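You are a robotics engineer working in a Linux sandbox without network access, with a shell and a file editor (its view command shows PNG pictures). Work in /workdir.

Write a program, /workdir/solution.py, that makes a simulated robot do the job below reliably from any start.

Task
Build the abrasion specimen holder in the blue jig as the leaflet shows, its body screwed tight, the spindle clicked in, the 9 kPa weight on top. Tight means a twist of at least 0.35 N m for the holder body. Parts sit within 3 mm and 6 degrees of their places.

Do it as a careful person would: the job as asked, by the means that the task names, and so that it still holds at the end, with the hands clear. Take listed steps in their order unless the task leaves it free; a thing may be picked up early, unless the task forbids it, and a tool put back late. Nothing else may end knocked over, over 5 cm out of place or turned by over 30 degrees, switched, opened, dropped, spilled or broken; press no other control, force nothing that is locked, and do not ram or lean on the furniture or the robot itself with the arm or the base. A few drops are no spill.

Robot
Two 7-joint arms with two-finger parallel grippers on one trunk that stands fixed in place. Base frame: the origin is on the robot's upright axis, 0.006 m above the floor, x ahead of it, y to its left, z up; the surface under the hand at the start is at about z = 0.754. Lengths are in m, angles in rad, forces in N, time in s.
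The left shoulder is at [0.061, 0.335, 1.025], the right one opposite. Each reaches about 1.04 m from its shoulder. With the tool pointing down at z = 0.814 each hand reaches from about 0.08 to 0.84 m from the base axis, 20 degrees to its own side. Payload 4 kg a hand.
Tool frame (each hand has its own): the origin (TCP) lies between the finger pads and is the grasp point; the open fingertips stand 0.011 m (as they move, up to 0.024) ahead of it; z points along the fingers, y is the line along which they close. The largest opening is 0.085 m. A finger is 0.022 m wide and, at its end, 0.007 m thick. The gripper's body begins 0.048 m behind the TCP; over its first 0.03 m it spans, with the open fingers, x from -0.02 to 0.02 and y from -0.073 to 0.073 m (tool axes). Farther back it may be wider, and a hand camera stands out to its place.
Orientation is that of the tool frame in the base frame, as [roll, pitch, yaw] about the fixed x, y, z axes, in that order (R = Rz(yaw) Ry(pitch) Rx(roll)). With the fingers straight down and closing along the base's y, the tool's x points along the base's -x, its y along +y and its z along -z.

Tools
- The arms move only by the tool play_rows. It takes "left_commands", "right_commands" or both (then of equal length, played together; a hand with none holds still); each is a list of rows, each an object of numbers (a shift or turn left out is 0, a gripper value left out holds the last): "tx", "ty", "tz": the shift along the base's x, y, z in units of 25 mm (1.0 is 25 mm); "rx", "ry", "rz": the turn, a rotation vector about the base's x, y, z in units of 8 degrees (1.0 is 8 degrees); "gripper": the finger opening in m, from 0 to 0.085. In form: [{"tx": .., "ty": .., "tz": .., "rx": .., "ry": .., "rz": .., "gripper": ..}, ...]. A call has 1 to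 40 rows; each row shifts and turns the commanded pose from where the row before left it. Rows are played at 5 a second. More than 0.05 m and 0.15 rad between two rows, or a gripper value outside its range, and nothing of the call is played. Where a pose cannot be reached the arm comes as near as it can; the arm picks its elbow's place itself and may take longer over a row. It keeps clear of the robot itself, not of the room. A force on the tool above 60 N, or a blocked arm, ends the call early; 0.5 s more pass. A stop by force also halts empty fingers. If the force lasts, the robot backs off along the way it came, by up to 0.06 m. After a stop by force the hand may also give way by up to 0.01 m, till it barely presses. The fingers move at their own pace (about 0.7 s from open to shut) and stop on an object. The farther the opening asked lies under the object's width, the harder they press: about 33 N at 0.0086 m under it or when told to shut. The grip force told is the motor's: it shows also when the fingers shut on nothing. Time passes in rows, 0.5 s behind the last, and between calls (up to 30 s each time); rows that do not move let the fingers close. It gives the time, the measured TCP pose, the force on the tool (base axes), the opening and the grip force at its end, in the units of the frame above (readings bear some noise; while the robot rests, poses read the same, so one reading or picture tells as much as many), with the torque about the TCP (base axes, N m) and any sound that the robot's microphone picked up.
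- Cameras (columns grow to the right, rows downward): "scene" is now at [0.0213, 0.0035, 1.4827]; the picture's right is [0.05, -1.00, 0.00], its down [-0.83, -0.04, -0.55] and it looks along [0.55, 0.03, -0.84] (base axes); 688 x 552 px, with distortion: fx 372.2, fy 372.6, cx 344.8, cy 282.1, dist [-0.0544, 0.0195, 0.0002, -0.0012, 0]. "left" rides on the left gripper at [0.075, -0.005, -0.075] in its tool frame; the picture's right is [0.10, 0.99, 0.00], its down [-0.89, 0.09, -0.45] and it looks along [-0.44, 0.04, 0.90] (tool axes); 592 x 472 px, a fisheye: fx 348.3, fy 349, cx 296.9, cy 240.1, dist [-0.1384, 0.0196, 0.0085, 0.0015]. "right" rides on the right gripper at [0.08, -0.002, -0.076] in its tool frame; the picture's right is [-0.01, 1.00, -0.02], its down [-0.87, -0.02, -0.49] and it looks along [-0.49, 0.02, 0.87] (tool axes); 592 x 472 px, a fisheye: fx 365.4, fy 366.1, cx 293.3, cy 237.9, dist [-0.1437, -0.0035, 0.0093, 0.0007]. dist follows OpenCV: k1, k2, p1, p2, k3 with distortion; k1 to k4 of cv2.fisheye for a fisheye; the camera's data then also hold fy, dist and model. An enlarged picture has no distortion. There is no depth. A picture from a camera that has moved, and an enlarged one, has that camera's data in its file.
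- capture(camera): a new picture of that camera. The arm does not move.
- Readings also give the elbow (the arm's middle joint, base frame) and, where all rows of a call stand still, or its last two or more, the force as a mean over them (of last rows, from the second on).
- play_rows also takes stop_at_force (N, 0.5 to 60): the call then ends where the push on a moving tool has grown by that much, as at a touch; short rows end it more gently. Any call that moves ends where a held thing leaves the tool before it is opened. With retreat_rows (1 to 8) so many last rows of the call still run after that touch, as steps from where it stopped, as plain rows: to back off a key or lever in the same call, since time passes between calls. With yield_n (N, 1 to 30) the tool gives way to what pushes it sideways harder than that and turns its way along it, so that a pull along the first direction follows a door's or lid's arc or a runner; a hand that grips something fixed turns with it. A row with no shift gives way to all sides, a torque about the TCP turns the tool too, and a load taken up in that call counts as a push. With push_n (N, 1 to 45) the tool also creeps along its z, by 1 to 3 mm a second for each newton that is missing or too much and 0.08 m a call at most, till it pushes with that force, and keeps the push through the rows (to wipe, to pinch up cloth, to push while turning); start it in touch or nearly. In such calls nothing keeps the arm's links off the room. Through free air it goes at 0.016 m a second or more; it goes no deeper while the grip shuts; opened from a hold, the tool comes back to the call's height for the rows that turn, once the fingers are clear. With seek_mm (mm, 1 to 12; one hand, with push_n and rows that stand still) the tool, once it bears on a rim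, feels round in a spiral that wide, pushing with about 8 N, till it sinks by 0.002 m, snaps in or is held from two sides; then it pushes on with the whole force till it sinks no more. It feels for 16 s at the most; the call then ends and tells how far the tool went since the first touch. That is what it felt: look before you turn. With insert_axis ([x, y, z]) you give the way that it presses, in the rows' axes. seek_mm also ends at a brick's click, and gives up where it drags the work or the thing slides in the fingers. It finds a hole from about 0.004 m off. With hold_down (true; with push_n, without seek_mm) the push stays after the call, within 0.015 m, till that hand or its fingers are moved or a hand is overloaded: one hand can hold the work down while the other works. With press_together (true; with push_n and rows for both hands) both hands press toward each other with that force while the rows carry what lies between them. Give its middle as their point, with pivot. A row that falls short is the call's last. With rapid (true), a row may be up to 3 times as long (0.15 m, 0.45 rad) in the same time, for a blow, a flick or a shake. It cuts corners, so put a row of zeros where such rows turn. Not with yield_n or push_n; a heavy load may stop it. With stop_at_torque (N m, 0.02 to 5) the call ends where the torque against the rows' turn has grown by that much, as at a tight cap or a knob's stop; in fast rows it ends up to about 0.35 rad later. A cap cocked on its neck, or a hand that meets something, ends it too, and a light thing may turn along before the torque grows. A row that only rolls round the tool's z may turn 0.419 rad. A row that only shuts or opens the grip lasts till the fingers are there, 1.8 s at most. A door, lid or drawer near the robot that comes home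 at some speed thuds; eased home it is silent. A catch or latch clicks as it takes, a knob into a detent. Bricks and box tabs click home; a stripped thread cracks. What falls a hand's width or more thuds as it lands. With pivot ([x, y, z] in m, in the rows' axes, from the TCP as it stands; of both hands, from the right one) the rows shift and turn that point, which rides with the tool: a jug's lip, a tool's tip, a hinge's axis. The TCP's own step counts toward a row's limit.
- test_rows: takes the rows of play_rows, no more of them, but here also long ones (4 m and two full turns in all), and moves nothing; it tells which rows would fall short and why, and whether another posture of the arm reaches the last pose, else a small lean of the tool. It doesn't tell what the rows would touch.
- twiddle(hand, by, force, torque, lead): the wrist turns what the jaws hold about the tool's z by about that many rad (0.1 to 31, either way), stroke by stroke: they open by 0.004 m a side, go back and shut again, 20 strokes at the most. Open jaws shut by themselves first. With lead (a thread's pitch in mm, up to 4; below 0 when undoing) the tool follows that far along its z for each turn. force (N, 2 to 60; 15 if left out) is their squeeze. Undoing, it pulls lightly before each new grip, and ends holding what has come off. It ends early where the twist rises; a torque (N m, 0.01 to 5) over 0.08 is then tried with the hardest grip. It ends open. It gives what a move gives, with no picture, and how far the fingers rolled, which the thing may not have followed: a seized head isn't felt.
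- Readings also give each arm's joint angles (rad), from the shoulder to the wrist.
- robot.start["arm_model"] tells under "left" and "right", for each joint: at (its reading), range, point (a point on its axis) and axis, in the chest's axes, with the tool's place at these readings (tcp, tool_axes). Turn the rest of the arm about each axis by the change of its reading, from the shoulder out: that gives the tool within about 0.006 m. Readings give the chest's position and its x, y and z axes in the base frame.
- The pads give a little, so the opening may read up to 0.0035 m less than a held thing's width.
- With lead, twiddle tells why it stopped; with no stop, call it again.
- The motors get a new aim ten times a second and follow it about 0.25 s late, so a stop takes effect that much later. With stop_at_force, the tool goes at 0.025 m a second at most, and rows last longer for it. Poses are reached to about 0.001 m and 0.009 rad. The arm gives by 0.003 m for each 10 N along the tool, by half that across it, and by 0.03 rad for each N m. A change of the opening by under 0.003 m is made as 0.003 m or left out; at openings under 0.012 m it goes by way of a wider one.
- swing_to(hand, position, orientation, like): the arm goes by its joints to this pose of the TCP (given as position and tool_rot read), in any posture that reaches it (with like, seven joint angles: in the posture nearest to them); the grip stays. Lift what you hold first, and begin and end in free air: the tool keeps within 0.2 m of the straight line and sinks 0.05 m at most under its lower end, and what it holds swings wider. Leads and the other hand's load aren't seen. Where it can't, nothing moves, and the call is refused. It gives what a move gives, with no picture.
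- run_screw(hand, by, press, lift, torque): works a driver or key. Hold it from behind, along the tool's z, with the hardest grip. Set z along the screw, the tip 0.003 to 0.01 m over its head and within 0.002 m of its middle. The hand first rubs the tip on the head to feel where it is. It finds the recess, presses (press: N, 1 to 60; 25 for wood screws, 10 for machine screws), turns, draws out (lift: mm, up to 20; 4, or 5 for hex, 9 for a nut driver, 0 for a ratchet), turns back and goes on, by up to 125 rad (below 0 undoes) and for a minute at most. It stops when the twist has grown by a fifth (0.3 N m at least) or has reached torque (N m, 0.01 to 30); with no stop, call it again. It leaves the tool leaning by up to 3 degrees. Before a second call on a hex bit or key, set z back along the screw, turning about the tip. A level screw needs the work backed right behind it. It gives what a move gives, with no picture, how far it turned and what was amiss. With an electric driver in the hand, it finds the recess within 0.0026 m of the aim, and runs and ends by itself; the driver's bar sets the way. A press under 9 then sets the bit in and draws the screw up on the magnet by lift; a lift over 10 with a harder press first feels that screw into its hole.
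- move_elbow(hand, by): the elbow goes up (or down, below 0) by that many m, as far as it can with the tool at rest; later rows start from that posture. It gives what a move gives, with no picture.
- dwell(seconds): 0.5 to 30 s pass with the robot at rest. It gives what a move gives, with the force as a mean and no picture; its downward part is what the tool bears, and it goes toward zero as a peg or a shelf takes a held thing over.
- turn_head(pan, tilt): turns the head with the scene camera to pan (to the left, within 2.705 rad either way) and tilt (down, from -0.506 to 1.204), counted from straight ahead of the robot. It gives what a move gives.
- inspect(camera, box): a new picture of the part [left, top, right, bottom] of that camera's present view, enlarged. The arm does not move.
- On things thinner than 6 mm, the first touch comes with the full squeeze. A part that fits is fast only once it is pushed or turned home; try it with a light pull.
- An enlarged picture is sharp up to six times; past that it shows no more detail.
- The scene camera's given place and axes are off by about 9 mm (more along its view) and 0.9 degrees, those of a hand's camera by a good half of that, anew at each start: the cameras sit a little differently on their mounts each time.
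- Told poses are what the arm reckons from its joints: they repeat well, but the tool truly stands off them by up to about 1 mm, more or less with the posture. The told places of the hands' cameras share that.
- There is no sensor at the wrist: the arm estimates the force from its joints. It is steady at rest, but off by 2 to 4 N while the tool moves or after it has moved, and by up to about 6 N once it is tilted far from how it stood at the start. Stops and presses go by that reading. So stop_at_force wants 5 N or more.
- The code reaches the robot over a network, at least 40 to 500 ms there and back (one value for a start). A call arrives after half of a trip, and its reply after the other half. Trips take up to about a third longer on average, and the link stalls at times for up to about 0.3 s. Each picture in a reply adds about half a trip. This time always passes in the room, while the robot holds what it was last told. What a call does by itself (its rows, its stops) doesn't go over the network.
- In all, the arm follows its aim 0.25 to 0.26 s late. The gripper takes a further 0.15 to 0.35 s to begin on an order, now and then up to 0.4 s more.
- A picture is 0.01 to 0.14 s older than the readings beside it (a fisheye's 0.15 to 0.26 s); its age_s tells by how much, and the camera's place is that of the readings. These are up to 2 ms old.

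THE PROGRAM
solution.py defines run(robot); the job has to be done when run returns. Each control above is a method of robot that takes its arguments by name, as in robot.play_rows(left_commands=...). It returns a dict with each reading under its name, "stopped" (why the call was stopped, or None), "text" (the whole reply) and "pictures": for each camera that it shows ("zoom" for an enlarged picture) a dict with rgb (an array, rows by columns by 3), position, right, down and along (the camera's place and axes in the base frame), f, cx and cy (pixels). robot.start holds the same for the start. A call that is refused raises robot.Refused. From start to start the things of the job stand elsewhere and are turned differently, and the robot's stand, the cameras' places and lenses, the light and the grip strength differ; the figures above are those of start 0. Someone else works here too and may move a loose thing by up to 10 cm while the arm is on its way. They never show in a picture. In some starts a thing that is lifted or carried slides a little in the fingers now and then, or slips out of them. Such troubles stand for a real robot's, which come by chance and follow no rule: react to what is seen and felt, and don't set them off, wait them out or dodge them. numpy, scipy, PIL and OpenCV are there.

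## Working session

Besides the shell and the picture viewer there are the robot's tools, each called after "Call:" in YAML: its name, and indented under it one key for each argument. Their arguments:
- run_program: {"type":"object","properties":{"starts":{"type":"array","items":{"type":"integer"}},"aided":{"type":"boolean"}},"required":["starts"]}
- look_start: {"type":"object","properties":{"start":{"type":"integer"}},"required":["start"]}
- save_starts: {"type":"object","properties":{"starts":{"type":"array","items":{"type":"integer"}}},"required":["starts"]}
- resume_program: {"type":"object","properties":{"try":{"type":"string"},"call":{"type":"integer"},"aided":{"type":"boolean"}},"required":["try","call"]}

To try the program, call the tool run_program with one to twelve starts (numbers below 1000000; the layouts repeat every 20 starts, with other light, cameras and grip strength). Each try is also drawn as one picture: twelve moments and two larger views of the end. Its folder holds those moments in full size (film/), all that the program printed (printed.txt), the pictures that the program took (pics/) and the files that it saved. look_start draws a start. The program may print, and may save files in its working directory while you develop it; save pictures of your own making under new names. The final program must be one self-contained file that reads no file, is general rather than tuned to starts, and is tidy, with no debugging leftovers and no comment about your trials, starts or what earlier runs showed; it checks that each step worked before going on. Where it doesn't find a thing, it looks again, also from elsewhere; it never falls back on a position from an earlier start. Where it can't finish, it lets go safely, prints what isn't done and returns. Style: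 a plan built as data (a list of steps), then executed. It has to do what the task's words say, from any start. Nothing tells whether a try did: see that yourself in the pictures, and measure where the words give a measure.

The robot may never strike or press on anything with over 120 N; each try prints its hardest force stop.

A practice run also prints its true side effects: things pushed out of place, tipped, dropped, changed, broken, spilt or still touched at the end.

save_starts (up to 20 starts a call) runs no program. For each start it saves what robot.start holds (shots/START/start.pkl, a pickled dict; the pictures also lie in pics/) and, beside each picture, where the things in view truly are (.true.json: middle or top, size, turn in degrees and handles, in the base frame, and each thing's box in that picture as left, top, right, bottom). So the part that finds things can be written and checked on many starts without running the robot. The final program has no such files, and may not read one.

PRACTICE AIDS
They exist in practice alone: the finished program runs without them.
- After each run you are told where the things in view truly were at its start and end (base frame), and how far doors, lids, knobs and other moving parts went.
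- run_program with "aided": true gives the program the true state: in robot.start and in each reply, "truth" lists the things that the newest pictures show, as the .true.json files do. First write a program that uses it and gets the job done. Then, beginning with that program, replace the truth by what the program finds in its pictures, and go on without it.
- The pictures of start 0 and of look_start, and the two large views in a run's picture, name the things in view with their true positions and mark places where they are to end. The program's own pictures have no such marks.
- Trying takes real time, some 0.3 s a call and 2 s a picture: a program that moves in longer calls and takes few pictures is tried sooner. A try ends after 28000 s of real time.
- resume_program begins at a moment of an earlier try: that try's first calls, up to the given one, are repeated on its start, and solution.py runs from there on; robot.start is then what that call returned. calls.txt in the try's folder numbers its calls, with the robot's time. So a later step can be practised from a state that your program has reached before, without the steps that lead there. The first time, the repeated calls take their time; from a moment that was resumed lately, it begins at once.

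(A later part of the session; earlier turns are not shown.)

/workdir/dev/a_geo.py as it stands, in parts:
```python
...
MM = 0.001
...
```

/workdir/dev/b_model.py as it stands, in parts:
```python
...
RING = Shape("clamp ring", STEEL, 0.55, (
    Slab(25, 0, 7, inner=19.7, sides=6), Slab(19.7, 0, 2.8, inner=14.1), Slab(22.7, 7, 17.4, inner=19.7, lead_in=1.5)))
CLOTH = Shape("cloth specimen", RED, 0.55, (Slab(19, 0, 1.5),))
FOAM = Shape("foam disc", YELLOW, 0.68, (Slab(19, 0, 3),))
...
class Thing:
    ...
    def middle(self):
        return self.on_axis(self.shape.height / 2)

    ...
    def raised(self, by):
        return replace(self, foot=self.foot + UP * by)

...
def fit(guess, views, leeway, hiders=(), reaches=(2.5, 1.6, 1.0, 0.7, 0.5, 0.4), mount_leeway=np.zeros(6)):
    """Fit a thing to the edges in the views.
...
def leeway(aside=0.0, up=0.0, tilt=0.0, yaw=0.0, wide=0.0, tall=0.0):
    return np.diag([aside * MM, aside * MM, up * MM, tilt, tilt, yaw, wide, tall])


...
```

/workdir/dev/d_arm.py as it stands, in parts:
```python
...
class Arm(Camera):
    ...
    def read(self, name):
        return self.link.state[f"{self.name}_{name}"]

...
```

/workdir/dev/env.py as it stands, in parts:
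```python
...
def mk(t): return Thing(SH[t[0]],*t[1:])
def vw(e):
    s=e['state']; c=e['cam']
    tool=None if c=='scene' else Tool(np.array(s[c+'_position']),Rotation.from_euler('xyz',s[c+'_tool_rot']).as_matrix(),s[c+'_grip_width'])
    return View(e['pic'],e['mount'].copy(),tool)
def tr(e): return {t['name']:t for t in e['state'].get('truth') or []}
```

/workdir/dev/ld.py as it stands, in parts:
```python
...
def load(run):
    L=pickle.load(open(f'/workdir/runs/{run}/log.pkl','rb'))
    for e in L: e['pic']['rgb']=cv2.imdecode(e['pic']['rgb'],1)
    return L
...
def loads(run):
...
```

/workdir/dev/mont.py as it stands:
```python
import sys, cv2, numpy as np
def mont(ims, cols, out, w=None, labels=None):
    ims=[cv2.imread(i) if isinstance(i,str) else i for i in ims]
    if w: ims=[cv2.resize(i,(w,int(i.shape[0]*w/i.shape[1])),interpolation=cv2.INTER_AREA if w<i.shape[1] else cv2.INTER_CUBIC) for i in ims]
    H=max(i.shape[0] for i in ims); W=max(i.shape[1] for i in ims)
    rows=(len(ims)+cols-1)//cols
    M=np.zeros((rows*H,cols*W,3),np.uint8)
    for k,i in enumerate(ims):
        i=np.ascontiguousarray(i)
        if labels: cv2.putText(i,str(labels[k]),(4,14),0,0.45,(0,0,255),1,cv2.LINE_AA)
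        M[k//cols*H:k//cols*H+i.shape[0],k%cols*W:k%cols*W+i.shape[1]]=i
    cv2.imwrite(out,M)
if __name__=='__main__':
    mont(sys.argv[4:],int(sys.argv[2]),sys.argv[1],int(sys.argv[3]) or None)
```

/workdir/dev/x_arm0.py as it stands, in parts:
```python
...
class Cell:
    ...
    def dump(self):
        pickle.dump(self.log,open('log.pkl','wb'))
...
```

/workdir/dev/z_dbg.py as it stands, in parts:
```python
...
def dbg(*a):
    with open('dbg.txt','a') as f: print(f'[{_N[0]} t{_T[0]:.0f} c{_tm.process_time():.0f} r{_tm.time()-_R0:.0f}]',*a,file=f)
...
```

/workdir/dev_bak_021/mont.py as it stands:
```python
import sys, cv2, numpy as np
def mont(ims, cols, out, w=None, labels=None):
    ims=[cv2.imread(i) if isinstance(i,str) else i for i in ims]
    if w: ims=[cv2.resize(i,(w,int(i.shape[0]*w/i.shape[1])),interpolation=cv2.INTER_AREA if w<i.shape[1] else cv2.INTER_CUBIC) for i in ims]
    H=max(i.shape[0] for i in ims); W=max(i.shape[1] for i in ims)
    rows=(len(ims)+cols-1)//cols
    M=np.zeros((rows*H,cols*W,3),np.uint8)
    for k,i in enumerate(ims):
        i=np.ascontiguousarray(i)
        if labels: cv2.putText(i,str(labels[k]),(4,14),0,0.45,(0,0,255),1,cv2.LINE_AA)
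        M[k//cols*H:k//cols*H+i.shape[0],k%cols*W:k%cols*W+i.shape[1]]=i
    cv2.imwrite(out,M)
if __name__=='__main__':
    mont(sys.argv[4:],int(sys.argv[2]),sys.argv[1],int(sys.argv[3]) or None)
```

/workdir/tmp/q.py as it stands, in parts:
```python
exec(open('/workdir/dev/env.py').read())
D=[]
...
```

```bash
cd /workdir && cat dev/z_dbg.py dev/x_fault.py dev/env.py dev/res.py dev/ed.py dev/show.py; cat dev/sum.sh dev/lg.sh dev/tr.sh; ls runs | tail -30; df -h /workdir | tail -1
```

```text
# ======== dev logging
import pickle as _pk, time as _tm, traceback as _tb
np.set_printoptions(precision=2,suppress=True,linewidth=200)
_R0=_tm.time(); _N=[0]; TRUTH={}; _T=[0]; _B=[None]
_TN={'clamp ring':'clamp ring','cloth specimen':'cloth specimen','foam disc':'foam disc','brass insert':'brass insert','holder body':'holder body','spindle':'holder spindle','9 kPa weight':'thin loading weight'}
def dbg(*a):
    with open('dbg.txt','a') as f: print(f'[{_N[0]} t{_T[0]:.0f} c{_tm.process_time():.0f} r{_tm.time()-_R0:.0f}]',*a,file=f)
_call=Link.call
def _logged(self,name,**k):
    r=_call(self,name,**k); _N[0]+=1; _T[0]=self.state['t']
    h=k.get('hand') or ('left' if 'left_commands' in k else 'right' if 'right_commands' in k else None)
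    if h:
        with open('trace.txt','a') as f: print(_N[0],'t%.1f'%_T[0],name[:5],h[0],len(k.get(h+'_commands',[])),np.round(np.array(self.state[h+'_position'])*1000,1).tolist(),self.state[h+'_tool_rot'],'F',self.state[h+'_contact_force'],'g',self.state[h+'_grip_width'],'q',np.round(self.state[h+'_joint angles'],2).tolist(),file=f)
    for t in r.get('truth') or []: TRUTH[t['name']]=dict(t,n=_N[0])
    extra=[l for l in r['text'].split('\n') if l and not l.startswith(('t:','left_','right_','chest','head pan','taken')) and 'joints allow' not in l and 'has an f' not in l]
    if r['stopped'] or extra: dbg('  call',{a:b for a,b in k.items() if 'commands' not in a},[x.split('; the commanded pose')[0].replace('the force on the tool changed by as much as was asked','force')[:160] for x in extra])
    for cam,p in r.get('pictures',{}).items():
        d=dict(p); d['rgb']=cv2.imencode('.png',p['rgb'])[1]
        b=_B[0]; mount={c.name:c.mount.copy() for c in b.cameras}[k['camera']] if b else None
        with open('log.pks','ab') as f: _pk.dump(dict(n=_N[0],cam=k.get('camera'),kind=cam,pic=d,mount=mount,state={a:b for a,b in self.state.items() if a not in('pictures','arm_model','text')}),f)
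    return r
Link.call=_logged
def _tup(t): return None if t is None else (t.shape.name,t.foot,t.axes,t.wide,t.tall,t.match)
def _keep(tag,**k):
    with open('log.pks','ab') as f: _pk.dump(dict(n=_N[0],tag=tag,**k),f)
def _d(t):
    T=TRUTH.get(_TN.get(t.shape.name)); s=f'{t.shape.name} m{t.match:.2f} at {np.round(t.foot*1000,1)} tilt {np.degrees(t.tilt):.1f} w{t.wide:.3f} t{t.tall:.3f}'
    if T and T['n']>=_N[0]-3: s+=f" err {np.round((t.middle-T['centre'])*1000,1)} ttilt {T['tilt']} h{T['size'][2]}"
    return s
def _hook(owner,name,show):
    f=getattr(owner,name) if owner else globals()[name]
    def g(*a,**k):
        r=f(*a,**k); show(r,*a,**k); return r
    if owner: setattr(owner,name,g)
    else: globals()[name]=g
_FITS=[]
_hook(None,'fit',lambda r,*a,**k:_FITS.append(r))
_hook(Bench,'__init__',lambda r,b,*a:_B.__setitem__(0,b))
_hook(Bench,'confirm',lambda r,b,c,p,g:dbg('confirm',c.name,'g%.2f'%g.match,_d(r)))
_hook(Bench,'cross_check',lambda r,b,c,g:dbg('cross',_d(r),[round(f.match,2) for f in _FITS[-5:]]))
_hook(None,'locate',lambda r,g,*a:(dbg('locate',_d(r)),_keep('locate',guess=_tup(g),thing=_tup(r))))
_hook(Bench,'measure',lambda r,*a:(dbg('measure',_d(r)),_keep('measure',thing=_tup(r))))
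_hook(Bench,'choose_grasp',lambda r,b,p,t,a:dbg('grasp',r[0].name,'roll %.2f lean %.2f'%(r[0].roll(r[1]),np.arcsin(t.axes[:,2]@r[1].axes[:,0])),'awk %.2f'%b.awkwardness(*r),['STRIKES '+o.shape.name for o in b.known() if o.shape is not p.shape and r[1].strikes(o.hull())] or ''))
_hook(None,'calibrate',lambda r,b,a:dbg('calib',a.name,_d(r),'yaw %.3f'%r.yaw,'mount',a.mount*1000))
_hook(None,'see_in_hand',lambda r,b,a,p:(dbg('inhand',r,_d(a.load),'held',a.held.foot*1000,'near %.2f wide %.2f'%(_FITS[-2].match,_FITS[-1].match),'open',a.tool.opening,a.read('grasp_force')),_keep('inhand',thing=_tup(a.load))))
_hook(None,'lower',lambda r,b,a,p:dbg('lowered',(a.load.foot-b.seat(p,a).foot)*1000,a.read('contact_force')))
_hook(None,'free_sector',lambda r,b,a,p:dbg('sector',a.name,'roll %.2f sweep %.2f cost %.2f'%(a.roll(r[0]),r[1],r[2])))
_hook(Arm,'spin',lambda r,a,angle,pace,**k:k and dbg('spin',angle,r,a.read('ft_torque')[2],a.read('grasp_force')))
_hook(None,'disc_outline',lambda r,a,p:dbg('outline',r[0],'%.2f'%r[1]))
_release=release
def release(arm,part):
    dbg('release',arm.read('contact_force'),arm.tool.opening); _release(arm,part)
_carry=carry_out
def _state(b):
    return dict(jig=_tup(b.jig),mounts={c.name:c.mount.copy() for c in b.cameras},offsets={a.name:o for a,o in b.offsets.items()},places=[_tup(t) for t in b.places.values()],stack={s.name:h for s,h in b.stack.items()},heights=list(b.heights),park=b.park_height)
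def carry_out(step,bench):
    dbg('==',step.says); _keep('state',says=step.says,bench=_state(bench))
    def do(b,p):
        try: step.do(b,p)
        except Setback as e: dbg('SETBACK',e,[f.name for f in _tb.extract_tb(e.__traceback__) if f.name!='g'][1:]); raise
    def check(b,p):
        k=len(_FITS)
        try: r=step.check(b,p)
        except Setback as e: dbg('SETBACK in check',e); raise
        T=p and TRUTH.get(_TN[p.shape.name])
        dbg('check',r,(_d(_FITS[-1])+' off %s'%((_FITS[-1].middle-b.seat(p).middle)*1000)) if len(_FITS)>k else (T and (T['centre'],T['tilt'],T['foot_top_z'],T['n'])))
        return r
    return _carry(replace(step,do=do,check=check),bench)
def resume(robot,S,says):
    shapes={s.name:s for s in (JIG,RING,CLOTH,FOAM,INSERT,BODY,SPINDLE,WEIGHT)}
    mk=lambda t:Thing(shapes[t[0]],*t[1:])
    robot.start['pictures']={c:robot.capture(camera=c)['pictures'][c] for c in('scene','left','right')}; _N[0]+=3
    b=Bench(robot); b.jig=mk(S['jig']); b.park_height=S['park']; b.heights=S['heights']
    for c in b.cameras: c.mount[:]=S['mounts'][c.name]
    b.offsets={a:S['offsets'][a.name] for a in b.arms if a.name in S['offsets']}
    b.places={mk(t).shape:mk(t) for t in S['places']}; b.stack={shapes[n]:h for n,h in S['stack'].items()}
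    b.survey()
    return b,PLAN[[s.says for s in PLAN].index(says):]

# ======== practice only: the program lets parts fall by itself to exercise its recoveries
_RINGS=np.array([[0.393, 0.196], [0.603, -0.068], [0.257, 0.02], [0.518, 0.033], [0.652, -0.232], [0.412, 0.021], [0.267, 0.023], [0.636, -0.217], [0.503, -0.249], [0.375, 0.104], [0.398, -0.009], [0.312, -0.231], [0.492, 0.084], [0.313, -0.12], [0.447, -0.11], [0.639, -0.077], [0.461, 0.168], [0.447, -0.01], [0.384, -0.314], [0.743, 0.183]])
_DONE=set(); _LAY=[]
_line_up=line_up
def line_up(bench,arm,part):
    if not _LAY: _LAY.append(int(np.argmin(np.linalg.norm(_RINGS-bench.places[RING].foot[:2],axis=1))) if RING in bench.places else -1)
    key=part.shape.name.split()[0 if part.soft else -1]
    f=FAULTS.get(_LAY[0],FAULTS[-1]).get(key)
    if f is None or key in _DONE: return _line_up(bench,arm,part)
    _DONE.add(key)
    if f>1:
        r=_line_up(bench,arm,part); g=arm.aim.shifted(level(_LAY[0])*f*MM); arm.go(g); arm.settle(g); dbg('NOTE offset',key,f); return r
    t=arm.tool; way=(bench.jig.foot-t.position)*[1,1,0]
    g=bench.cleared(t.shifted(way-unit(way)*f),arm.held)
    bench.travel(arm,g); h=arm.load.foot[2]-bench.table; o=arm.tool.opening
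    arm.grip(o+0.012); arm.rest(5); arm.grip(o if part.soft else o-0.01); arm.look(); T=TRUTH[_TN[part.shape.name]]
    dbg('NOTE dropped',key,'from %.0f'%(h*1000),T['centre'],'tilt',T['tilt'],'over table %.0f'%((T['foot_top_z'][0]-bench.table)*1000))
    return _line_up(bench,arm,part)
for f in ('ld','a_geo','b_model','c_find','d_arm','e_bench','f_steps'): exec(compile(open(f'/workdir/dev/{f}.py').read(),f,'exec'))
import time,glob
NAMES={'clamp ring':RING,'cloth specimen':CLOTH,'foam disc':FOAM,'brass insert':INSERT,'holder body':BODY,'holder spindle':SPINDLE,'thin loading weight':WEIGHT}
def survey_data(s):
    run=glob.glob(f'/workdir/runs/01[23]_start{s}')[0].split('/')[-1]
    L=loads(run); T=pickle.load(open(f'/workdir/runs/{run}/truth.pkl','rb'))
    M={c:np.zeros(6) for c in('scene','left','right')}
    V=[View(e['pic'],M[e['cam']]) for e in L]
    return V,T,M
def aligned(s):
    V,T,M=survey_data(s); m,j=pickle.load(open('/workdir/tmp/al.pkl','rb'))[s]
    for c in M: M[c][:]=m[c]
    return V,T,Thing(JIG,*j)
def true_thing(T,n,jig):
    t=T[n]; return Thing(NAMES.get(n,WEIGHT),at_height(t['centre'],t['foot_top_z'][0]),turn(UP*np.radians(t['yaw'])),jig.wide,jig.tall)
SH={s.name:s for s in (JIG,RING,CLOTH,FOAM,INSERT,BODY,SPINDLE,WEIGHT)}
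def mk(t): return Thing(SH[t[0]],*t[1:])
def vw(e):
    s=e['state']; c=e['cam']
    tool=None if c=='scene' else Tool(np.array(s[c+'_position']),Rotation.from_euler('xyz',s[c+'_tool_rot']).as_matrix(),s[c+'_grip_width'])
    return View(e['pic'],e['mount'].copy(),tool)
def tr(e): return {t['name']:t for t in e['state'].get('truth') or []}
import sys,pickle,base64
exec(open('/workdir/dev/ld.py').read())
e=[e for e in loads(sys.argv[1]) if e.get('tag')=='state' and e['says'].startswith(sys.argv[2])][0]
n=sys.argv[3] if len(sys.argv)>3 else None
print(f'''
import base64 as _b64
_S=_pk.loads(_b64.b64decode({base64.b64encode(pickle.dumps(e['bench']))!r})); _SAYS={e['says']!r}
def run(robot):
    bench,steps=resume(robot,_S,_SAYS)
    for step in steps[:{n}]:
        if not carry_out(step,bench): print('FAILED',step.says); break
''')
def sub(f,old,new):
    p=f'/workdir/dev/{f}.py'; s=open(p).read(); assert s.count(old)==1,(f,s.count(old),old[:60]); open(p,'w').write(s.replace(old,new))
def span(f,a,b,new):
    p=f'/workdir/dev/{f}.py'; s=open(p).read(); i=s.index(a); j=s.index(b,i+1) if b else len(s); open(p,'w').write(s[:i]+new+s[j:])
exec(open('/workdir/dev/ld.py').read())
run=sys.argv[1]; ns=[]
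for a in sys.argv[4:]:
    ns+=list(range(int(a.split('-')[0]),int(a.split('-')[-1])+1))
L=[e for e in loads(run) if e['n'] in ns and 'pic' in e]
mont([e['pic']['rgb'][...,::-1] for e in L],int(sys.argv[2]),'/workdir/tmp/a.png',int(sys.argv[3]),[e['n'] for e in L])
for d in /workdir/runs/$1_start*; do echo "## $(basename $d) $(tail -1 $d/dbg.txt | cut -d']' -f1)"; grep "SETBACK\|inhand True\|out of reach\|left the tool\|heard\|seek\|lean -\?0\.[1-9]\|NOTE\|STRIKES" $d/dbg.txt | sed 's/ c[0-9]* r[0-9]*\]/]/' | sed "s/ specimen\| disc\|clamp \|brass \|holder \|between the fingers\|'//g" | cut -c1-${3:-190} | head -${2:-12}; done
# lg.sh RUNDIR from to [width]: dbg lines and moves between two calls
awk -v a=$2 -v b=$3 '{n=substr($1,2)+0; if(n>=a&&n<=b)print}' /workdir/runs/$1/dbg.txt | sed 's/ t[0-9]* c[0-9]* r[0-9]*\]/]/; s/ specimen\| disc\|clamp \|brass \|holder //' | tr -s ' ' | cut -c1-${4:-170}
awk -v a=$2 -v b=$3 '{if($1>=a&&$1<=b)print}' /workdir/runs/$1/trace.txt | sed 's/ play_//; s/ t[0-9.]* / /; s/,//g' | cut -c1-${4:-95}
017_start32
017_start33
017_start34
017_start35
018_start32
019_start24
019_start26
019_start32
019_start34
019_start36
019_start37
019_start38
019_start39
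020_start20
020_start21
020_start22
020_start23
020_start25
020_start27
020_start29
020_start39
021_start20
021_start22
021_start27
022_start20
022_start21
023_start20
023_start21
023_start22
023_start23
/dev/vda        252G  6.6G   75G   9% /
```

```bash
cd /workdir && sh dev/lg.sh runs/023_start21 255 400 | cut -c1-220 | head -90
```

```text
awk: fatal: cannot open file `/workdir/runs/runs/023_start21/dbg.txt' for reading: No such file or directory
```

```bash
cd /workdir && sh dev/lg.sh 023_start21 255 460 230 | head -90
```

```text
[256] outline True 0.02
[256] inhand False foam m0.91 at [484.2 183.5 723.3] tilt 0.0 w0.960 t1.023 err [-0.8 0.5 -1.2] ttilt 0 h0.003 held [ 0.26 -0.1 18.01] near 0.91 wide 0.91 open 0.0351 0.4
[257] outline True 0.01
[261] outline True 0.04
[261] inhand False foam m0.91 at [492.8 -94.5 737.7] tilt 0.3 w0.960 t1.023 err [-0.2 0.5 -1.8] ttilt 2 h0.003 held [ 0.26 -0.1 18.01] near 0.91 wide 0.91 open 0.0351 0.0
[272] NOTE offset foam 5
[272] release [1.1, 1.5, -0.6] 0.0351
[276] check True ([0.494, -0.094, 0.714], 15, [0.708, 0.721], 276)
[276] == set the insert on the foam
[283] confirm scene g0.91 insert m0.92 at [ 494. -220.2 691.5] tilt 0.0 w0.954 t1.009 err [-0. 1.8 1.4] ttilt 0 h0.027
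[283] grasp right roll -2.18 lean 0.00 awk 0.18 
[288] locate insert m0.32 at [ 491.1 -223. 691.6] tilt 3.9 w0.963 t1.062 err [27.7 81.7 2.2] ttilt 0 h0.027
[288] SETBACK the insert is not where it was seen ['set_in', 'fetch', 'measure']
[298] check False insert m0.32 at [492.4 -93.4 707.8] tilt 0.3 w0.959 t1.023 err [ 28.3 210.6 17.9] ttilt 0 h0.027 off [-0.51 0.72 0.25]
[305] confirm scene g0.92 insert m0.04 at [ 494.2 -220.1 691.5] tilt 0.0 w0.954 t1.008 err [30.2 83.9 1.4] ttilt 0 h0.027
[312] confirm scene g0.72 insert m0.91 at [ 464.3 -302.8 689.8] tilt 0.0 w0.955 t1.014 err [ 0.3 1.2 -0.2] ttilt 0 h0.027
[313] cross insert m0.91 at [ 464. -302.4 690.9] tilt 0.0 w0.959 t1.014 err [-0. 1.6 0.8] ttilt 0 h0.027 [0.92, 0.91, 0.15, 0.1, 0.05]
[313] grasp right roll -1.30 lean 0.00 awk 0.20 
[317] locate insert m0.85 at [ 463.1 -303.2 689.5] tilt 0.2 w0.955 t1.028 err [-0.9 0.7 -0.3] ttilt 0 h0.027
[317] measure insert m0.85 at [ 463.2 -303.3 689.8] tilt 0.0 w0.954 t1.022 err [-0.8 0.6 -0.1] ttilt 0 h0.027
[317] grasp right roll -1.82 lean 0.00 awk 0.19 
[329] inhand False insert m0.82 at [ 463.1 -302.7 710.3] tilt 0.1 w0.954 t1.022 err [-1. 0.3 0.3] ttilt 0 h0.027 held [-0.07 0.34 38.04] near 0.82 wide 0.84 open 0.0132 37.7
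[332] inhand False insert m0.81 at [492.8 -93.8 737.8] tilt 0.3 w0.954 t1.022 err [-1.2 1.2 -0.1] ttilt 0 h0.027 held [ 0.1 0.38 38.03] near 0.81 wide 0.81 open 0.0132 37.9
[334] call {'stop_at_force': 7} ['stopped in row 9 (right hand): force']
[335] call {'push_n': 10, 'seek_mm': 3, 'insert_axis': [0, 0, -1]} ['the right tool went since the first touch: [-0.0016, 0.0013, -0.0006]']
[339] inhand False insert m0.83 at [493.2 -93.5 738.9] tilt 0.2 w0.954 t1.022 err [-0.8 0.4 -0. ] ttilt 0 h0.027 held [-0.19 0.15 38.01] near 0.83 wide 0.84 open 0.0132 38.2
[345] call {'stop_at_force': 7} ['stopped in row 9 (right hand): force']
[346] call {'push_n': 10, 'seek_mm': 3, 'insert_axis': [0, 0, -1]} ['the right tool went since the first touch: [0.0001, -0.0026, -0.0014]', 'stopped in row 2 (right hand): it sank and bears again, or is held from two sides']
[349] inhand False insert m0.82 at [493.3 -94.5 738. ] tilt 0.2 w0.954 t1.022 err [-0.7 0.5 0.1] ttilt 0 h0.027 held [ 0.01 0.15 38.02] near 0.82 wide 0.82 open 0.0132 37.4
[351] call {'stop_at_force': 7} ['stopped in row 10 (right hand): force']
[352] call {'push_n': 10, 'seek_mm': 3, 'insert_axis': [0, 0, -1]} ['the right tool went since the first touch: [0.001, -0.0014, -0.0001]']
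[353] SETBACK the insert does not go down into its place ['set_in', 'lower']
[358] call {'stop_at_force': 7} ['stopped in row 16 (right hand): force']
[358] release [-0.2, 0.2, 1.1] 0.0132
[370] check False insert m0.41 at [492.9 -94.2 707.4] tilt 1.1 w0.959 t1.023 err [ 28.6 209.8 17.5] ttilt 0 h0.027 off [-0.18 -0.07 -0.13]
[377] confirm scene g0.85 insert m0.92 at [ 465.1 -303.3 689.8] tilt 0.0 w0.955 t1.015 err [ 1.1 0.7 -0.2] ttilt 0 h0.027
[377] grasp right roll -1.47 lean 0.00 awk 0.20 
[382] locate insert m0.85 at [ 463.8 -303.6 689.8] tilt 0.2 w0.955 t1.023 err [-0.2 0.4 -0.1] ttilt 0 h0.027
[382] measure insert m0.85 at [ 463.8 -303.6 689.8] tilt 0.0 w0.955 t1.020 err [-0.1 0.4 -0.1] ttilt 0 h0.027
[382] grasp right roll -2.00 lean 0.00 awk 0.20 
[393] inhand False insert m0.84 at [ 463.9 -303.1 709.7] tilt 0.0 w0.955 t1.020 err [-0.1 0.9 -0.3] ttilt 0 h0.027 held [-0.16 0.33 37.62] near 0.84 wide 0.84 open 0.0132 33.5
[396] inhand False insert m0.85 at [493. -94.3 737.8] tilt 0.3 w0.955 t1.020 err [-1. 0.6 -0.1] ttilt 0 h0.027 held [-0.24 0.09 37.56] near 0.85 wide 0.86 open 0.0132 33.1
[398] lowered [1.12 0.57 0.43] [0.5, 0.4, 7.5]
[398] release [0.5, 0.4, 7.5] 0.0132
[401] check True insert m0.86 at [493.4 -93.6 707.6] tilt 0.1 w0.959 t1.021 err [-0.6 0.4 -0.3] ttilt 0 h0.027 off [0.61 0.52 0.13]
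[401] == set the body on the ring
[408] confirm scene g0.86 body m0.86 at [390.5 210.3 689.9] tilt 0.0 w0.961 t1.024 err [-1.5 -0.7 -0.2] ttilt 0 h0.04
[408] grasp left roll 2.45 lean 0.00 awk 0.40 
[413] locate body m0.74 at [391.8 211.8 688.7] tilt 0.0 w0.961 t1.039 err [-0.2 0.8 -1. ] ttilt 0 h0.04
[413] measure body m0.73 at [391.8 212. 689.4] tilt 0.0 w0.959 t1.031 err [-0.2 1. -0.5] ttilt 0 h0.04
[413] grasp left roll 2.45 lean -0.00 awk 0.39 
[424] inhand False body m0.68 at [391.2 212.1 709.5] tilt 0.1 w0.959 t1.031 err [-0.8 1.1 -0.4] ttilt 0 h0.04 held [ 0.02 -0.02 23.4 ] near 0.68 wide 0.68 open 0.0536 34.8
[428] inhand False body m0.67 at [491.8 -94.4 753. ] tilt 0.4 w0.959 t1.031 err [-0.1 0.7 -0.9] ttilt 0 h0.04 held [ 0.08 -0.06 23.17] near 0.67 wide 0.69 open 0.0536 35.7
[433] call {'stop_at_force': 7} ['stopped in row 19 (left hand): force']
[434] call {'push_n': 10, 'seek_mm': 3, 'insert_axis': [0, 0, -1]} ['the left tool went since the first touch: [-0.0003, 0.0002, 0.0]']
[438] inhand False body m0.67 at [492.6 -95.2 754.2] tilt 0.2 w0.959 t1.031 err [-0.4 0.7 -0.7] ttilt 1 h0.04 held [ 0.07 0.18 23.23] near 0.67 wide 0.69 open 0.0536 35.6
[445] call {'stop_at_force': 7} ['stopped in row 18 (left hand): force']
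[445] lowered [0.27 0.33 1.47] [2.3, 0.7, -2.7]
[445] release [2.3, 0.7, -2.7] 0.0536
[448] check True body m0.76 at [492.8 -94.5 715.9] tilt 0.3 w0.959 t1.024 err [-0.3 0.5 -1.1] ttilt 0 h0.04 off [-0.12 -0.42 1.13]
[448] == screw the body tight
[448] sector right roll 2.60 sweep 5.20 cost 0.20
[448] sector left roll 2.60 sweep 5.20 cost 0.20
[453] spin -5.2 (False, -5.203185307179586) -0.16 35.1
[458] spin -5.2 (False, -5.199185307179587) -0.16 33.3
```

```bash
cd /workdir && grep -h "check\|NOTE offset" runs/023_start2?/dbg.txt | grep -v "ring m\|insert m\|body m\|spindle m\|weight m\|None" | cut -c1-150; python dev/show.py 023_start21 3 500 276 370 401
```

```text
[192 t267 c31 r274] NOTE offset cloth 4
[196 t271 c31 r279] check True ([0.569, 0.037, 0.769], 0, [0.768, 0.769], 196)
[241 t333 c33 r340] check False ([0.574, 0.092, 0.767], 20, [0.758, 0.776], 241)
[309 t414 c46 r443] check False ([0.575, 0.094, 0.766], 15, [0.759, 0.773], 309)
[345 t475 c49 r503] check True ([0.568, 0.037, 0.771], 0, [0.769, 0.773], 345)
[164 t261 c29 r248] check False ([0.493, -0.032, 0.697], 20, [0.689, 0.704], 164)
[221 t324 c38 r336] check False ([0.495, -0.093, 0.712], 35, [0.7, 0.724], 221)
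[235 t351 c38 r358] check True ([0.495, -0.094, 0.711], 20, [0.703, 0.719], 235)
[272 t405 c39 r434] NOTE offset foam 5
[276 t410 c39 r439] check True ([0.494, -0.094, 0.714], 15, [0.708, 0.721], 276)
[203 t273 c37 r287] check True ([0.439, -0.027, 0.84], 0, [0.839, 0.841], 203)
[235 t313 c38 r332] check True ([0.439, -0.027, 0.843], 0, [0.841, 0.844], 235)
[155 t232 c28 r232] check True ([0.556, -0.098, 0.707], 0, [0.707, 0.708], 155)
[189 t279 c30 r286] check True ([0.556, -0.098, 0.71], 0, [0.708, 0.711], 189)
```

View /workdir/tmp/a.png

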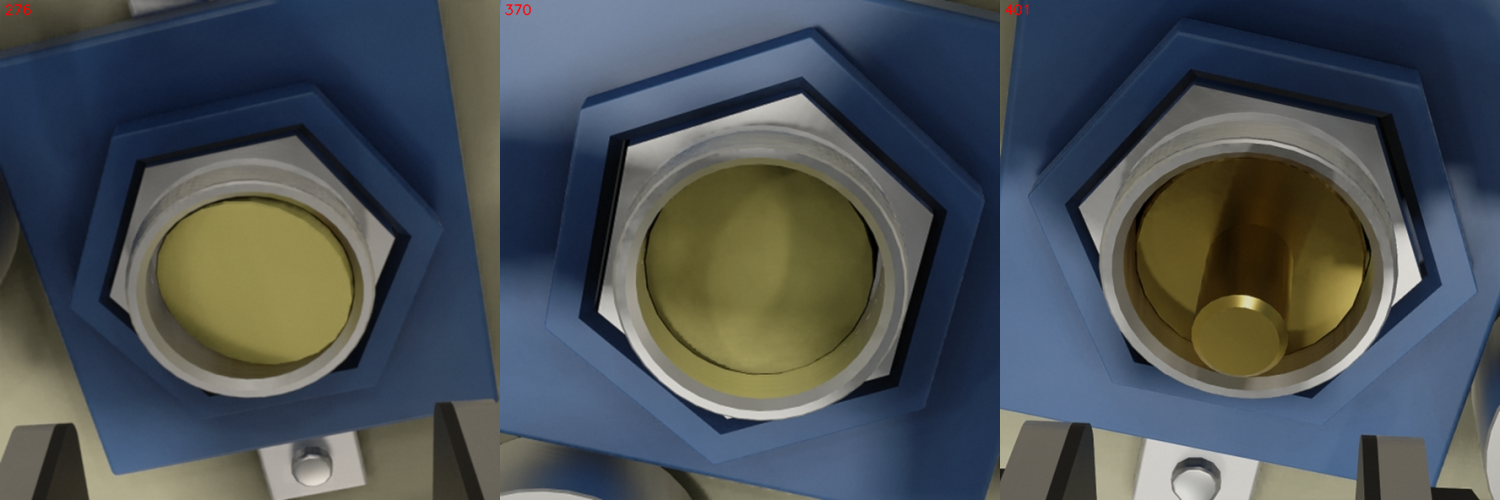

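```bash
cd /workdir && sh dev/lg.sh 023_start21 195 236 200; sh dev/tr.sh 023_start21 214 235 110; python dev/show.py 023_start21 4 400 210-235
```

```text
[195] cross cloth m0.84 at [491.9 -32. 696.6] tilt 18.2 w0.959 t1.015 err [-1.1 0.2 0.3] ttilt 20 h0.002 [0.72, 0.16, 0.04, 0.11, 0.29]
[195] grasp right roll -2.36 lean -0.31 awk 0.29 
[200] locate cloth m0.80 at [492.5 -31.5 694.8] tilt 19.5 w0.954 t1.025 err [-0.5 0.8 -1.5] ttilt 20 h0.002
[200] measure cloth m0.80 at [492.5 -31.5 694.8] tilt 19.5 w0.954 t1.025 err [-0.5 0.8 -1.5] ttilt 20 h0.002
[200] grasp right roll -2.36 lean -0.33 awk 0.32 
[211] outline True 0.05
[211] inhand False cloth m0.80 at [489. -30. 700.3] tilt 0.4 w0.954 t1.025 err [-4. -2. -6.9] ttilt 10 h0.002 held [ 0. 2.89 20.86] near 0.29 wide 0.80 open 0.0344 0.1
[212] outline True 0.04
[215] outline True 0.04
[215] inhand False cloth m0.80 at [493. -94.8 737.9] tilt 0.3 w0.954 t1.025 err [-4. -1.8 -7.3] ttilt 10 h0.002 held [ 0. 2.89 20.86] near 0.29 wide 0.80 open 0.0344 0.0
[217] release [0.4, 0.8, 1.9] 0.0344
[221] check False ([0.495, -0.093, 0.712], 35, [0.7, 0.724], 221)
[233] call {'stop_at_force': 7} ['stopped in row 18 (right hand): force']
[235] check True ([0.495, -0.094, 0.711], 20, [0.703, 0.719], 235)
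[235] == lay the foam on the cloth
214 r 5 [495.7 -95.3 758.8] [-3.136 0.001 -1.747] F [0.3 1.2 -2.2] g 0.0344 q [0.31 0.83 -0.28 1.68 0.34 0.68 
216 r 6 [495.4 -95.6 742.4] [-3.138 0.0 -1.745] F [0.6 2.3 1.6] g 0.0344 q [0.32 0.86 -0.27 1.68 0.34 0.64 -2.
217 r 2 [495.7 -94.7 742.7] [-3.136 0.001 -1.745] F [0.4 0.8 1.9] g 0.0344 q [0.33 0.86 -0.27 1.68 0.34 0.65 -
218 r 2 [495.6 -94.7 742.6] [-3.136 0.001 -1.747] F [0.2 0.6 2.1] g 0.0384 q [0.33 0.86 -0.27 1.68 0.34 0.65 -
219 r 2 [495.6 -94.7 742.6] [-3.136 0.001 -1.745] F [0.2 0.7 2.3] g 0.0444 q [0.33 0.86 -0.27 1.68 0.34 0.65 -
220 r 6 [496.0 -94.7 793.1] [-3.136 0.001 -1.745] F [1.3 2.2 -1.4] g 0.0444 q [0.3 0.77 -0.31 1.66 0.32 0.76 -
222 r 15 [493.9 -94.7 744.2] [3.14 0.0 -0.002] F [-0.1 1.0 0.7] g 0.0752 q [0.08 0.97 -0.7 1.67 0.82 0.82 -1.1
223 r 3 [493.9 -94.7 744.4] [3.138 0.0 -0.002] F [-0.2 1.4 0.8] g 0.0752 q [0.08 0.97 -0.7 1.67 0.82 0.82 -1.1
224 r 3 [493.6 -94.9 741.7] [3.138 0.0 -0.002] F [2.4 1.1 1.8] g 0.0752 q [0.09 0.97 -0.69 1.67 0.82 0.81 -1.1
225 r 2 [492.6 -93.9 741.6] [3.138 0.0 -0.002] F [2.1 0.1 0.9] g 0.0752 q [0.09 0.97 -0.69 1.67 0.82 0.81 -1.1
226 r 2 [492.7 -94.0 741.7] [3.14 0.0 -0.002] F [2.2 0.1 0.9] g 0.0603 q [0.09 0.97 -0.69 1.67 0.82 0.81 -1.16
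227 r 2 [492.7 -94.0 741.7] [3.138 0.0 -0.002] F [2.2 0.3 1.0] g 0.0524 q [0.09 0.97 -0.69 1.67 0.82 0.81 -1.1
228 r 2 [492.7 -94.0 741.7] [3.138 0.0 -0.002] F [2.1 0.2 0.9] g 0.0444 q [0.09 0.97 -0.69 1.67 0.82 0.81 -1.1
229 r 2 [492.7 -94.0 741.7] [3.138 0.0 -0.002] F [2.1 0.2 0.9] g 0.0364 q [0.09 0.97 -0.69 1.67 0.82 0.81 -1.1
230 r 2 [492.7 -94.0 741.7] [3.138 0.0 -0.002] F [2.1 0.2 1.0] g 0.0463 q [0.09 0.97 -0.69 1.67 0.82 0.81 -1.1
231 r 7 [492.5 -93.9 761.9] [3.14 0.0 -0.002] F [0.7 0.2 -1.7] g 0.0463 q [0.08 0.94 -0.72 1.67 0.79 0.85 -1.1
232 r 2 [492.5 -93.9 761.9] [3.14 0.0 -0.002] F [0.6 0.0 -1.9] g 0.0125 q [0.08 0.94 -0.72 1.67 0.79 0.85 -1.1
233 r 18 [493.0 -94.1 734.5] [3.138 0.0 -0.002] F [-0.9 0.7 2.3] g 0.012 q [0.1 0.98 -0.67 1.67 0.82 0.79 -1.1
234 r 8 [493.0 -93.9 791.7] [3.14 0.0 -0.002] F [-0.6 1.2 -1.1] g 0.0125 q [0.07 0.88 -0.73 1.65 0.73 0.9 -1.0
```

View /workdir/tmp/a.png

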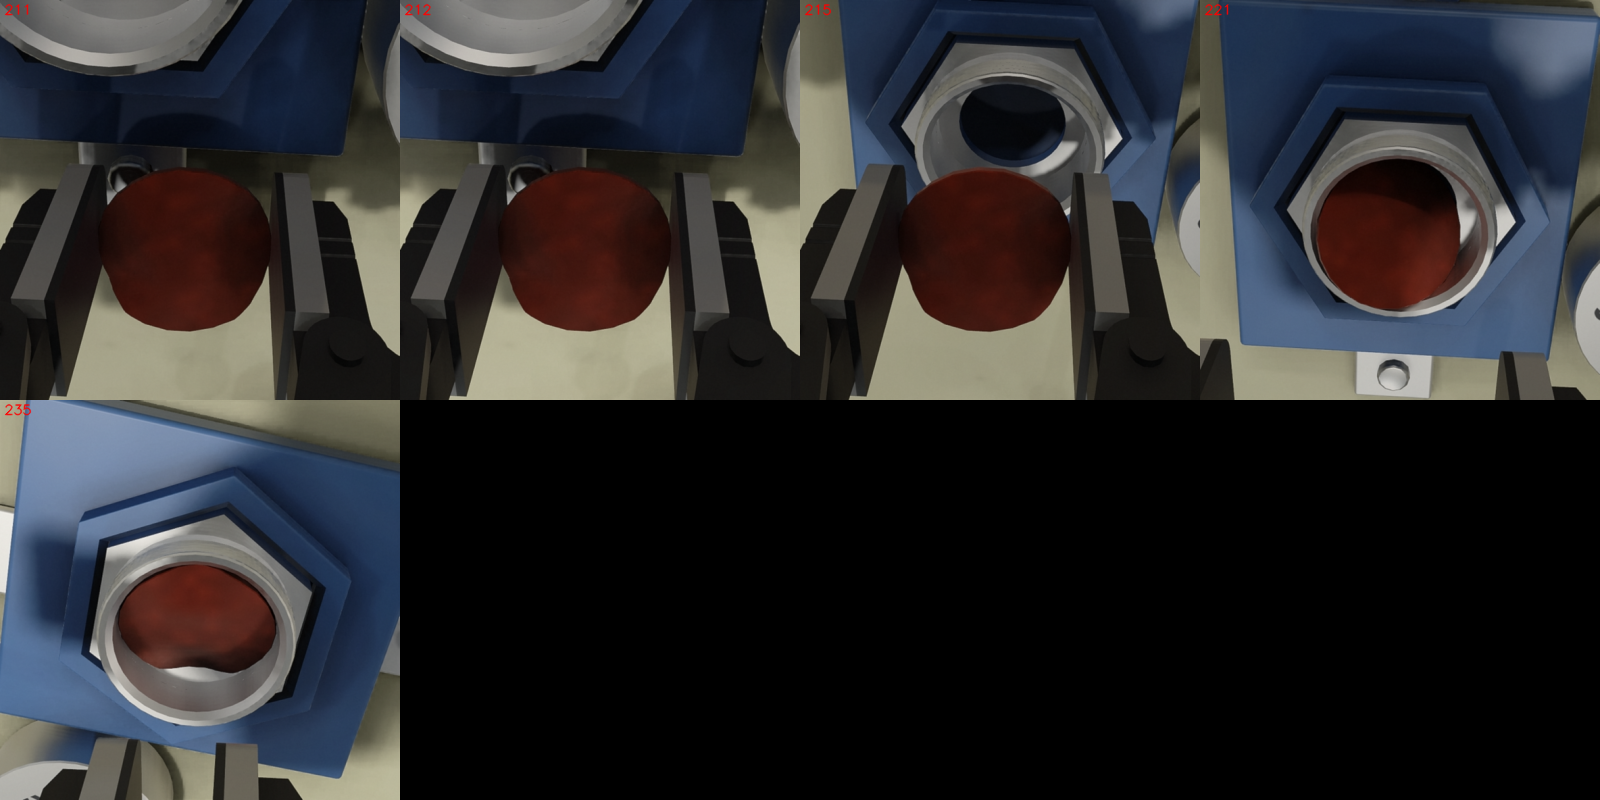

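```bash
cd /workdir && cat dev/ld.py | head -60; cat > tmp/c1.py <<'E'
exec(open('/workdir/dev/env.py').read())
import re,os
out=[]
for d in sorted(glob.glob('/workdir/runs/01[79]_start*')+glob.glob('/workdir/runs/02[23]_start*')):
    run=d.split('/')[-1]; step=None; want=[]
    for l in open(d+'/dbg.txt'):
        if '] ==' in l: step=l.split('== ')[1].strip()
        if '] check' in l and step.startswith('lay'): want.append((int(l[1:].split()[0]),step,l.split('] ',1)[1].strip()))
    if not want: continue
    L=loads(run)
    for n,step,l in want:
        e=[e for e in L if e['n']==n and 'pic' in e]
        if not e: continue
        e=e[0]; S=[x for x in L if x.get('tag')=='state' and x['says']==step][0]['bench']
        out.append((run,n,step,l,e,S))
pickle.dump(out,open('/workdir/tmp/disc_checks.pkl','wb'))
print(len(out))
E
python tmp/c1.py
cat > tmp/c2.py <<'E'
exec(open('/workdir/dev/env.py').read())
np.set_printoptions(precision=1,suppress=True)
for run,n,step,l,e,S in pickle.load(open('/workdir/tmp/disc_checks.pkl','rb')):
    jig=mk(S['jig']); off=S['offsets'][e['cam']]; v=vw(e)
    sh=CLOTH if 'cloth specimen' in step else FOAM
    ring=replace(jig,shape=RING,foot=jig.foot+off)
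    ring=fit(ring,[v],leeway(aside=1,yaw=0.03),[replace(jig,foot=jig.foot+off)])
    seat=replace(ring,shape=sh).raised((2.8 if sh is CLOTH else 4.3)*MM*jig.tall)
    s=fit(seat,[v],leeway(aside=0.5,up=0.5,tilt=0.01),[ring],reaches=(1.6,1.0,0.7))
    T=tr(e).get(sh.name)
    print(run[2:],n,sh.name[:4],l[6:11],'m%.2f'%s.match,(s.middle-seat.middle)*1000,'tilt %.1f'%np.degrees(s.tilt),'T',T and (T['tilt'],round((T['centre'][2]-seat.middle[2])*1000)))
E
python tmp/c2.py
```

```text
import pickle, cv2, numpy as np, sys
sys.path.insert(0,'/workdir/dev')
from mont import mont
np.set_printoptions(precision=4,suppress=True,linewidth=200)
def load(run):
    L=pickle.load(open(f'/workdir/runs/{run}/log.pkl','rb'))
    for e in L: e['pic']['rgb']=cv2.imdecode(e['pic']['rgb'],1)
    return L
def draw(view,things,hiders=(),k=1,gamma=1.0):
    im=(255*(view.rgb[...,::-1]/255.)**gamma).astype(np.uint8)
    im=cv2.resize(im,None,fx=k,fy=k,interpolation=cv2.INTER_CUBIC)
    for t in things:
        for p in t.seen_edges(view,hiders)[1]:
            cv2.circle(im,tuple(int(x) for x in np.rint(((p+0.5)*k-0.5)*16)),12,(0,255,0),-1,cv2.LINE_AA,4)
    return im
def truth(s):
    import json
    T={}
    for c in ['scene','right','left']:
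        for t in json.load(open(f'/workdir/shots/{s%20}/pics/000_{c}.true.json'))['things']: T[t['name']]=t
    return T
def analyse(pairs,reach=0.7,hiders=()):
    """per-loop (dr,dz) residuals; pairs of (thing, view)"""
    acc={}
    for t,v in pairs:
        t=fit(t,[v],leeway(aside=0.3),hiders,reaches=(0.7,0.5))
        own,px,ac=t.seen_edges(v,hiders); g=v.pixels_per_metre(t.middle)*MM
        off,w=nearest_edges(v,px,ac,max(reach*g,1.5))
        sh=np.zeros(2)
        for _ in range(5):
            ww=w/(1+((off-ac@sh)/g/0.2)**2); sh=np.linalg.lstsq(ac*ww[:,None],off*ww,rcond=None)[0]
        off=off-ac@sh
        for sl in t.shape.slabs:
            for r,z,sd in sl.loops():
                P=sl.loop_points(r,z,sd)[0]
                m=np.min(np.linalg.norm(own[:,None]-P,axis=-1),axis=1)<1e-6
                o=own[m]
                if not len(o): continue
                jr=np.sum((v.project(t.to_base(o*[1+0.1/r,1+0.1/r,1]))-px[m])*ac[m],-1)*10/g
                jz=np.sum((v.project(t.to_base(o+UP*0.1))-px[m])*ac[m],-1)*10/g
                acc.setdefault((r,z),[]).append(np.c_[jr,jz,off[m]/g,w[m]])
    for k,a in acc.items():
        a=np.vstack(a); x=np.zeros(2)
        for _ in range(8):
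            w=a[:,3]/(1+((a[:,2]-a[:,:2]@x)/0.15)**2)
            x=np.linalg.solve(a[:,:2].T*w@a[:,:2]+0.05*np.eye(2),a[:,:2].T@(w*a[:,2]))
        print('   loop',k,'-> r %.2f z %.2f'%(k[0]+x[0],k[1]+x[1]),'n',len(a),'q %.2f'%w.mean())
def loads(run):
    L=[]
    with open(f'/workdir/runs/{run}/log.pks','rb') as f:
        while True:
            try: e=pickle.load(f)
            except EOFError: break
            if 'pic' in e: e['pic']['rgb']=cv2.imdecode(e['pic']['rgb'],1)
            L.append(e)
    return L
68
7_start30 156 clot True  m0.93 [-0.   0.3 -0.3] tilt 0.0 T (0, 0)
7_start30 183 foam True  m0.96 [ 0.3  0.  -0.2] tilt 0.0 T (0, -1)
7_start31 153 clot False m0.60 [0.1 0.  0. ] tilt 0.0 T (12, 74)
7_start31 198 clot False m0.68 [-0.1 -0.2  0. ] tilt 0.0 T (0, -12)
7_start31 249 clot False m0.68 [-0.1 -0.2  0.1] tilt 0.0 T (0, -12)
7_start31 285 clot True  m0.95 [ 0.3 -0.   0.1] tilt 0.0 T (0, 0)
7_start31 320 foam True  m0.98 [ 0.1 -0.  -0. ] tilt 0.0 T (0, 0)
7_start33 172 clot True  m0.94 [-0.1  0.2 -0.2] tilt 0.0 T (0, 0)
7_start33 206 foam True  m0.91 [-0.2 -0.4  0.2] tilt 0.1 T (0, 0)
7_start34 130 clot False m0.46 [-0.1 -0.   0.1] tilt 0.0 T (6, 69)
7_start34 161 clot False m0.78 [ 0.  -0.6 -0.1] tilt 0.0 T (17, 2)
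7_start34 184 clot False m0.74 [ 0.1 -0.5 -0.1] tilt 0.0 T (17, 2)
7_start34 207 clot False m0.76 [ 0.  -0.5 -0.1] tilt 0.0 T (17, 2)
7_start34 230 clot False m0.76 [ 0.  -0.6 -0.1] tilt 0.0 T (17, 2)
7_start35 151 clot False m0.85 [ 0.1 -0.4 -0. ] tilt 0.1 T (0, 9)
7_start35 188 clot True  m0.92 [-0.3 -0.1  0.1] tilt 0.1 T (0, 0)
7_start35 224 foam False m0.91 [ 0.2 -0.2  0. ] tilt 0.0 T (0, 9)
7_start35 269 foam False m0.36 [ 0.1 -0.1 -0. ] tilt 0.0 T (9, 24)
7_start35 316 foam False m0.41 [-0.1 -0.3 -0. ] tilt 0.0 T (0, 22)
7_start35 363 foam False m0.37 [-0. -0.  0.] tilt 0.0 T (0, 22)
7_start35 412 foam False m0.38 [-0.2 -0.2  0. ] tilt 0.0 T (0, 22)
7_start35 460 foam False m0.40 [-0.2 -0.2  0. ] tilt 0.0 T (0, 22)
9_start24 127 clot True  m0.93 [-0.3  0.2 -0.3] tilt 0.1 T (0, 0)
9_start24 163 foam True  m0.92 [-0.3 -0.  -0.1] tilt 0.0 T (0, 0)
9_start26 166 clot False m0.67 [-0.2  0.1  0.2] tilt 0.0 T (149, -3)
9_start26 213 clot False m0.66 [-0.2  0.1  0.2] tilt 0.0 T (149, -3)
9_start26 263 clot False m0.67 [-0.2  0.1  0.2] tilt 0.0 T (149, -3)
9_start26 306 clot False m0.65 [-0.2  0.1  0.2] tilt 0.0 T (149, -3)
9_start26 355 clot False m0.67 [-0.2  0.1  0.2] tilt 0.0 T (149, -3)
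9_start32 170 clot True  m0.88 [-0.1 -0.1 -0.1] tilt 0.0 T (0, 0)
9_start32 201 foam True  m0.96 [ 0.2 -0.2  0.1] tilt 0.1 T (0, 0)
9_start34 136 clot True  m0.98 [ 0.1  0.4 -0.2] tilt 0.1 T (0, 0)
9_start34 171 foam True  m0.94 [-0.2  0.3 -0. ] tilt 0.0 T (0, 0)
9_start36 163 clot True  m0.95 [-0.2 -0.3  0.1] tilt 0.1 T (0, 0)
9_start36 197 foam True  m0.98 [0.2 0.1 0.2] tilt 0.0 T (0, 0)
9_start37 155 clot True  m0.90 [-0.2 -0.  -0.1] tilt 0.0 T (0, 0)
9_start37 191 foam True  m0.97 [-0.3 -0.4  0.3] tilt 0.1 T (0, -1)
9_start38 161 clot True  m0.94 [-0.2 -0.  -0.1] tilt 0.0 T (0, 0)
9_start38 197 foam True  m0.97 [ 0.1 -0.3  0. ] tilt 0.0 T (0, 0)
2_start20 240 clot True  m0.87 [0.3 0.5 0. ] tilt 0.0 T (0, 0)
2_start20 286 foam False m0.78 [-0.3 -0.1 -0.2] tilt 0.1 T (20, -4)
2_start20 349 foam False m0.78 [-0.3 -0.2 -0.2] tilt 0.1 T (20, -4)
2_start20 408 foam False m0.78 [-0.4 -0.2 -0.2] tilt 0.1 T (20, -4)
2_start20 433 foam False m0.79 [-0.3 -0.1 -0.1] tilt 0.1 T (20, -4)
2_start20 458 foam False m0.80 [-0.3 -0.2 -0.2] tilt 0.1 T (20, -4)
2_start20 483 foam False m0.78 [-0.3 -0.2 -0.2] tilt 0.1 T (20, -4)
2_start20 508 foam False m0.79 [-0.3 -0.2 -0.2] tilt 0.1 T (20, -4)
2_start20 553 foam False m0.78 [-0.3 -0.1 -0.2] tilt 0.1 T (20, -4)
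2_start21 164 clot False m0.67 [-0.2 -0.1  0.1] tilt 0.0 T (17, -8)
2_start21 229 clot False m0.69 [-0.1 -0.1  0.1] tilt 0.0 T (17, -8)
2_start21 268 clot False m0.67 [-0.1 -0.1  0.1] tilt 0.0 T (17, -8)
2_start21 308 clot False m0.67 [-0.2 -0.1  0.1] tilt 0.0 T (17, -8)
2_start21 346 clot False m0.68 [-0.1 -0.1  0.1] tilt 0.0 T (17, -8)
2_start21 384 clot False m0.66 [-0.2 -0.1  0.2] tilt 0.0 T (17, -8)
2_start21 421 clot False m0.66 [-0.1 -0.1  0.1] tilt 0.0 T (17, -8)
2_start21 458 clot False m0.65 [-0.1 -0.4 -0. ] tilt 0.0 T (17, -8)
3_start20 196 clot True  m0.91 [ 0.4 -0.6 -0.1] tilt 0.1 T (0, 0)
3_start20 241 foam False m0.72 [-0.4 -0.3 -0.2] tilt 0.1 T (20, -4)
3_start20 309 foam False m0.72 [-0.3 -0.3 -0.1] tilt 0.1 T (15, -5)
3_start20 345 foam True  m0.94 [-0.1 -0.3 -0.2] tilt 0.1 T (0, 0)
3_start21 164 clot False m0.62 [-0.1 -0.3  0. ] tilt 0.0 T (20, -7)
3_start21 221 clot False m0.45 [ 0. -0.  0.] tilt 0.0 T (35, 8)
3_start21 235 clot True  m0.68 [0.1 0.  0. ] tilt 0.0 T (20, 7)
3_start21 276 foam True  m0.49 [ 0.1 -0.2  0. ] tilt 0.0 T (15, 8)
3_start22 203 clot True  m0.96 [ 0.6 -0.2 -0.2] tilt 0.1 T (0, 0)
3_start22 235 foam True  m0.97 [ 0.2 -0.2  0. ] tilt 0.0 T (0, 0)
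3_start23 155 clot True  m0.95 [ 0.2 -0.3 -0. ] tilt 0.0 T (0, 0)
3_start23 189 foam True  m0.97 [-0.1 -0.3  0.2] tilt 0.0 T (0, 1)
```

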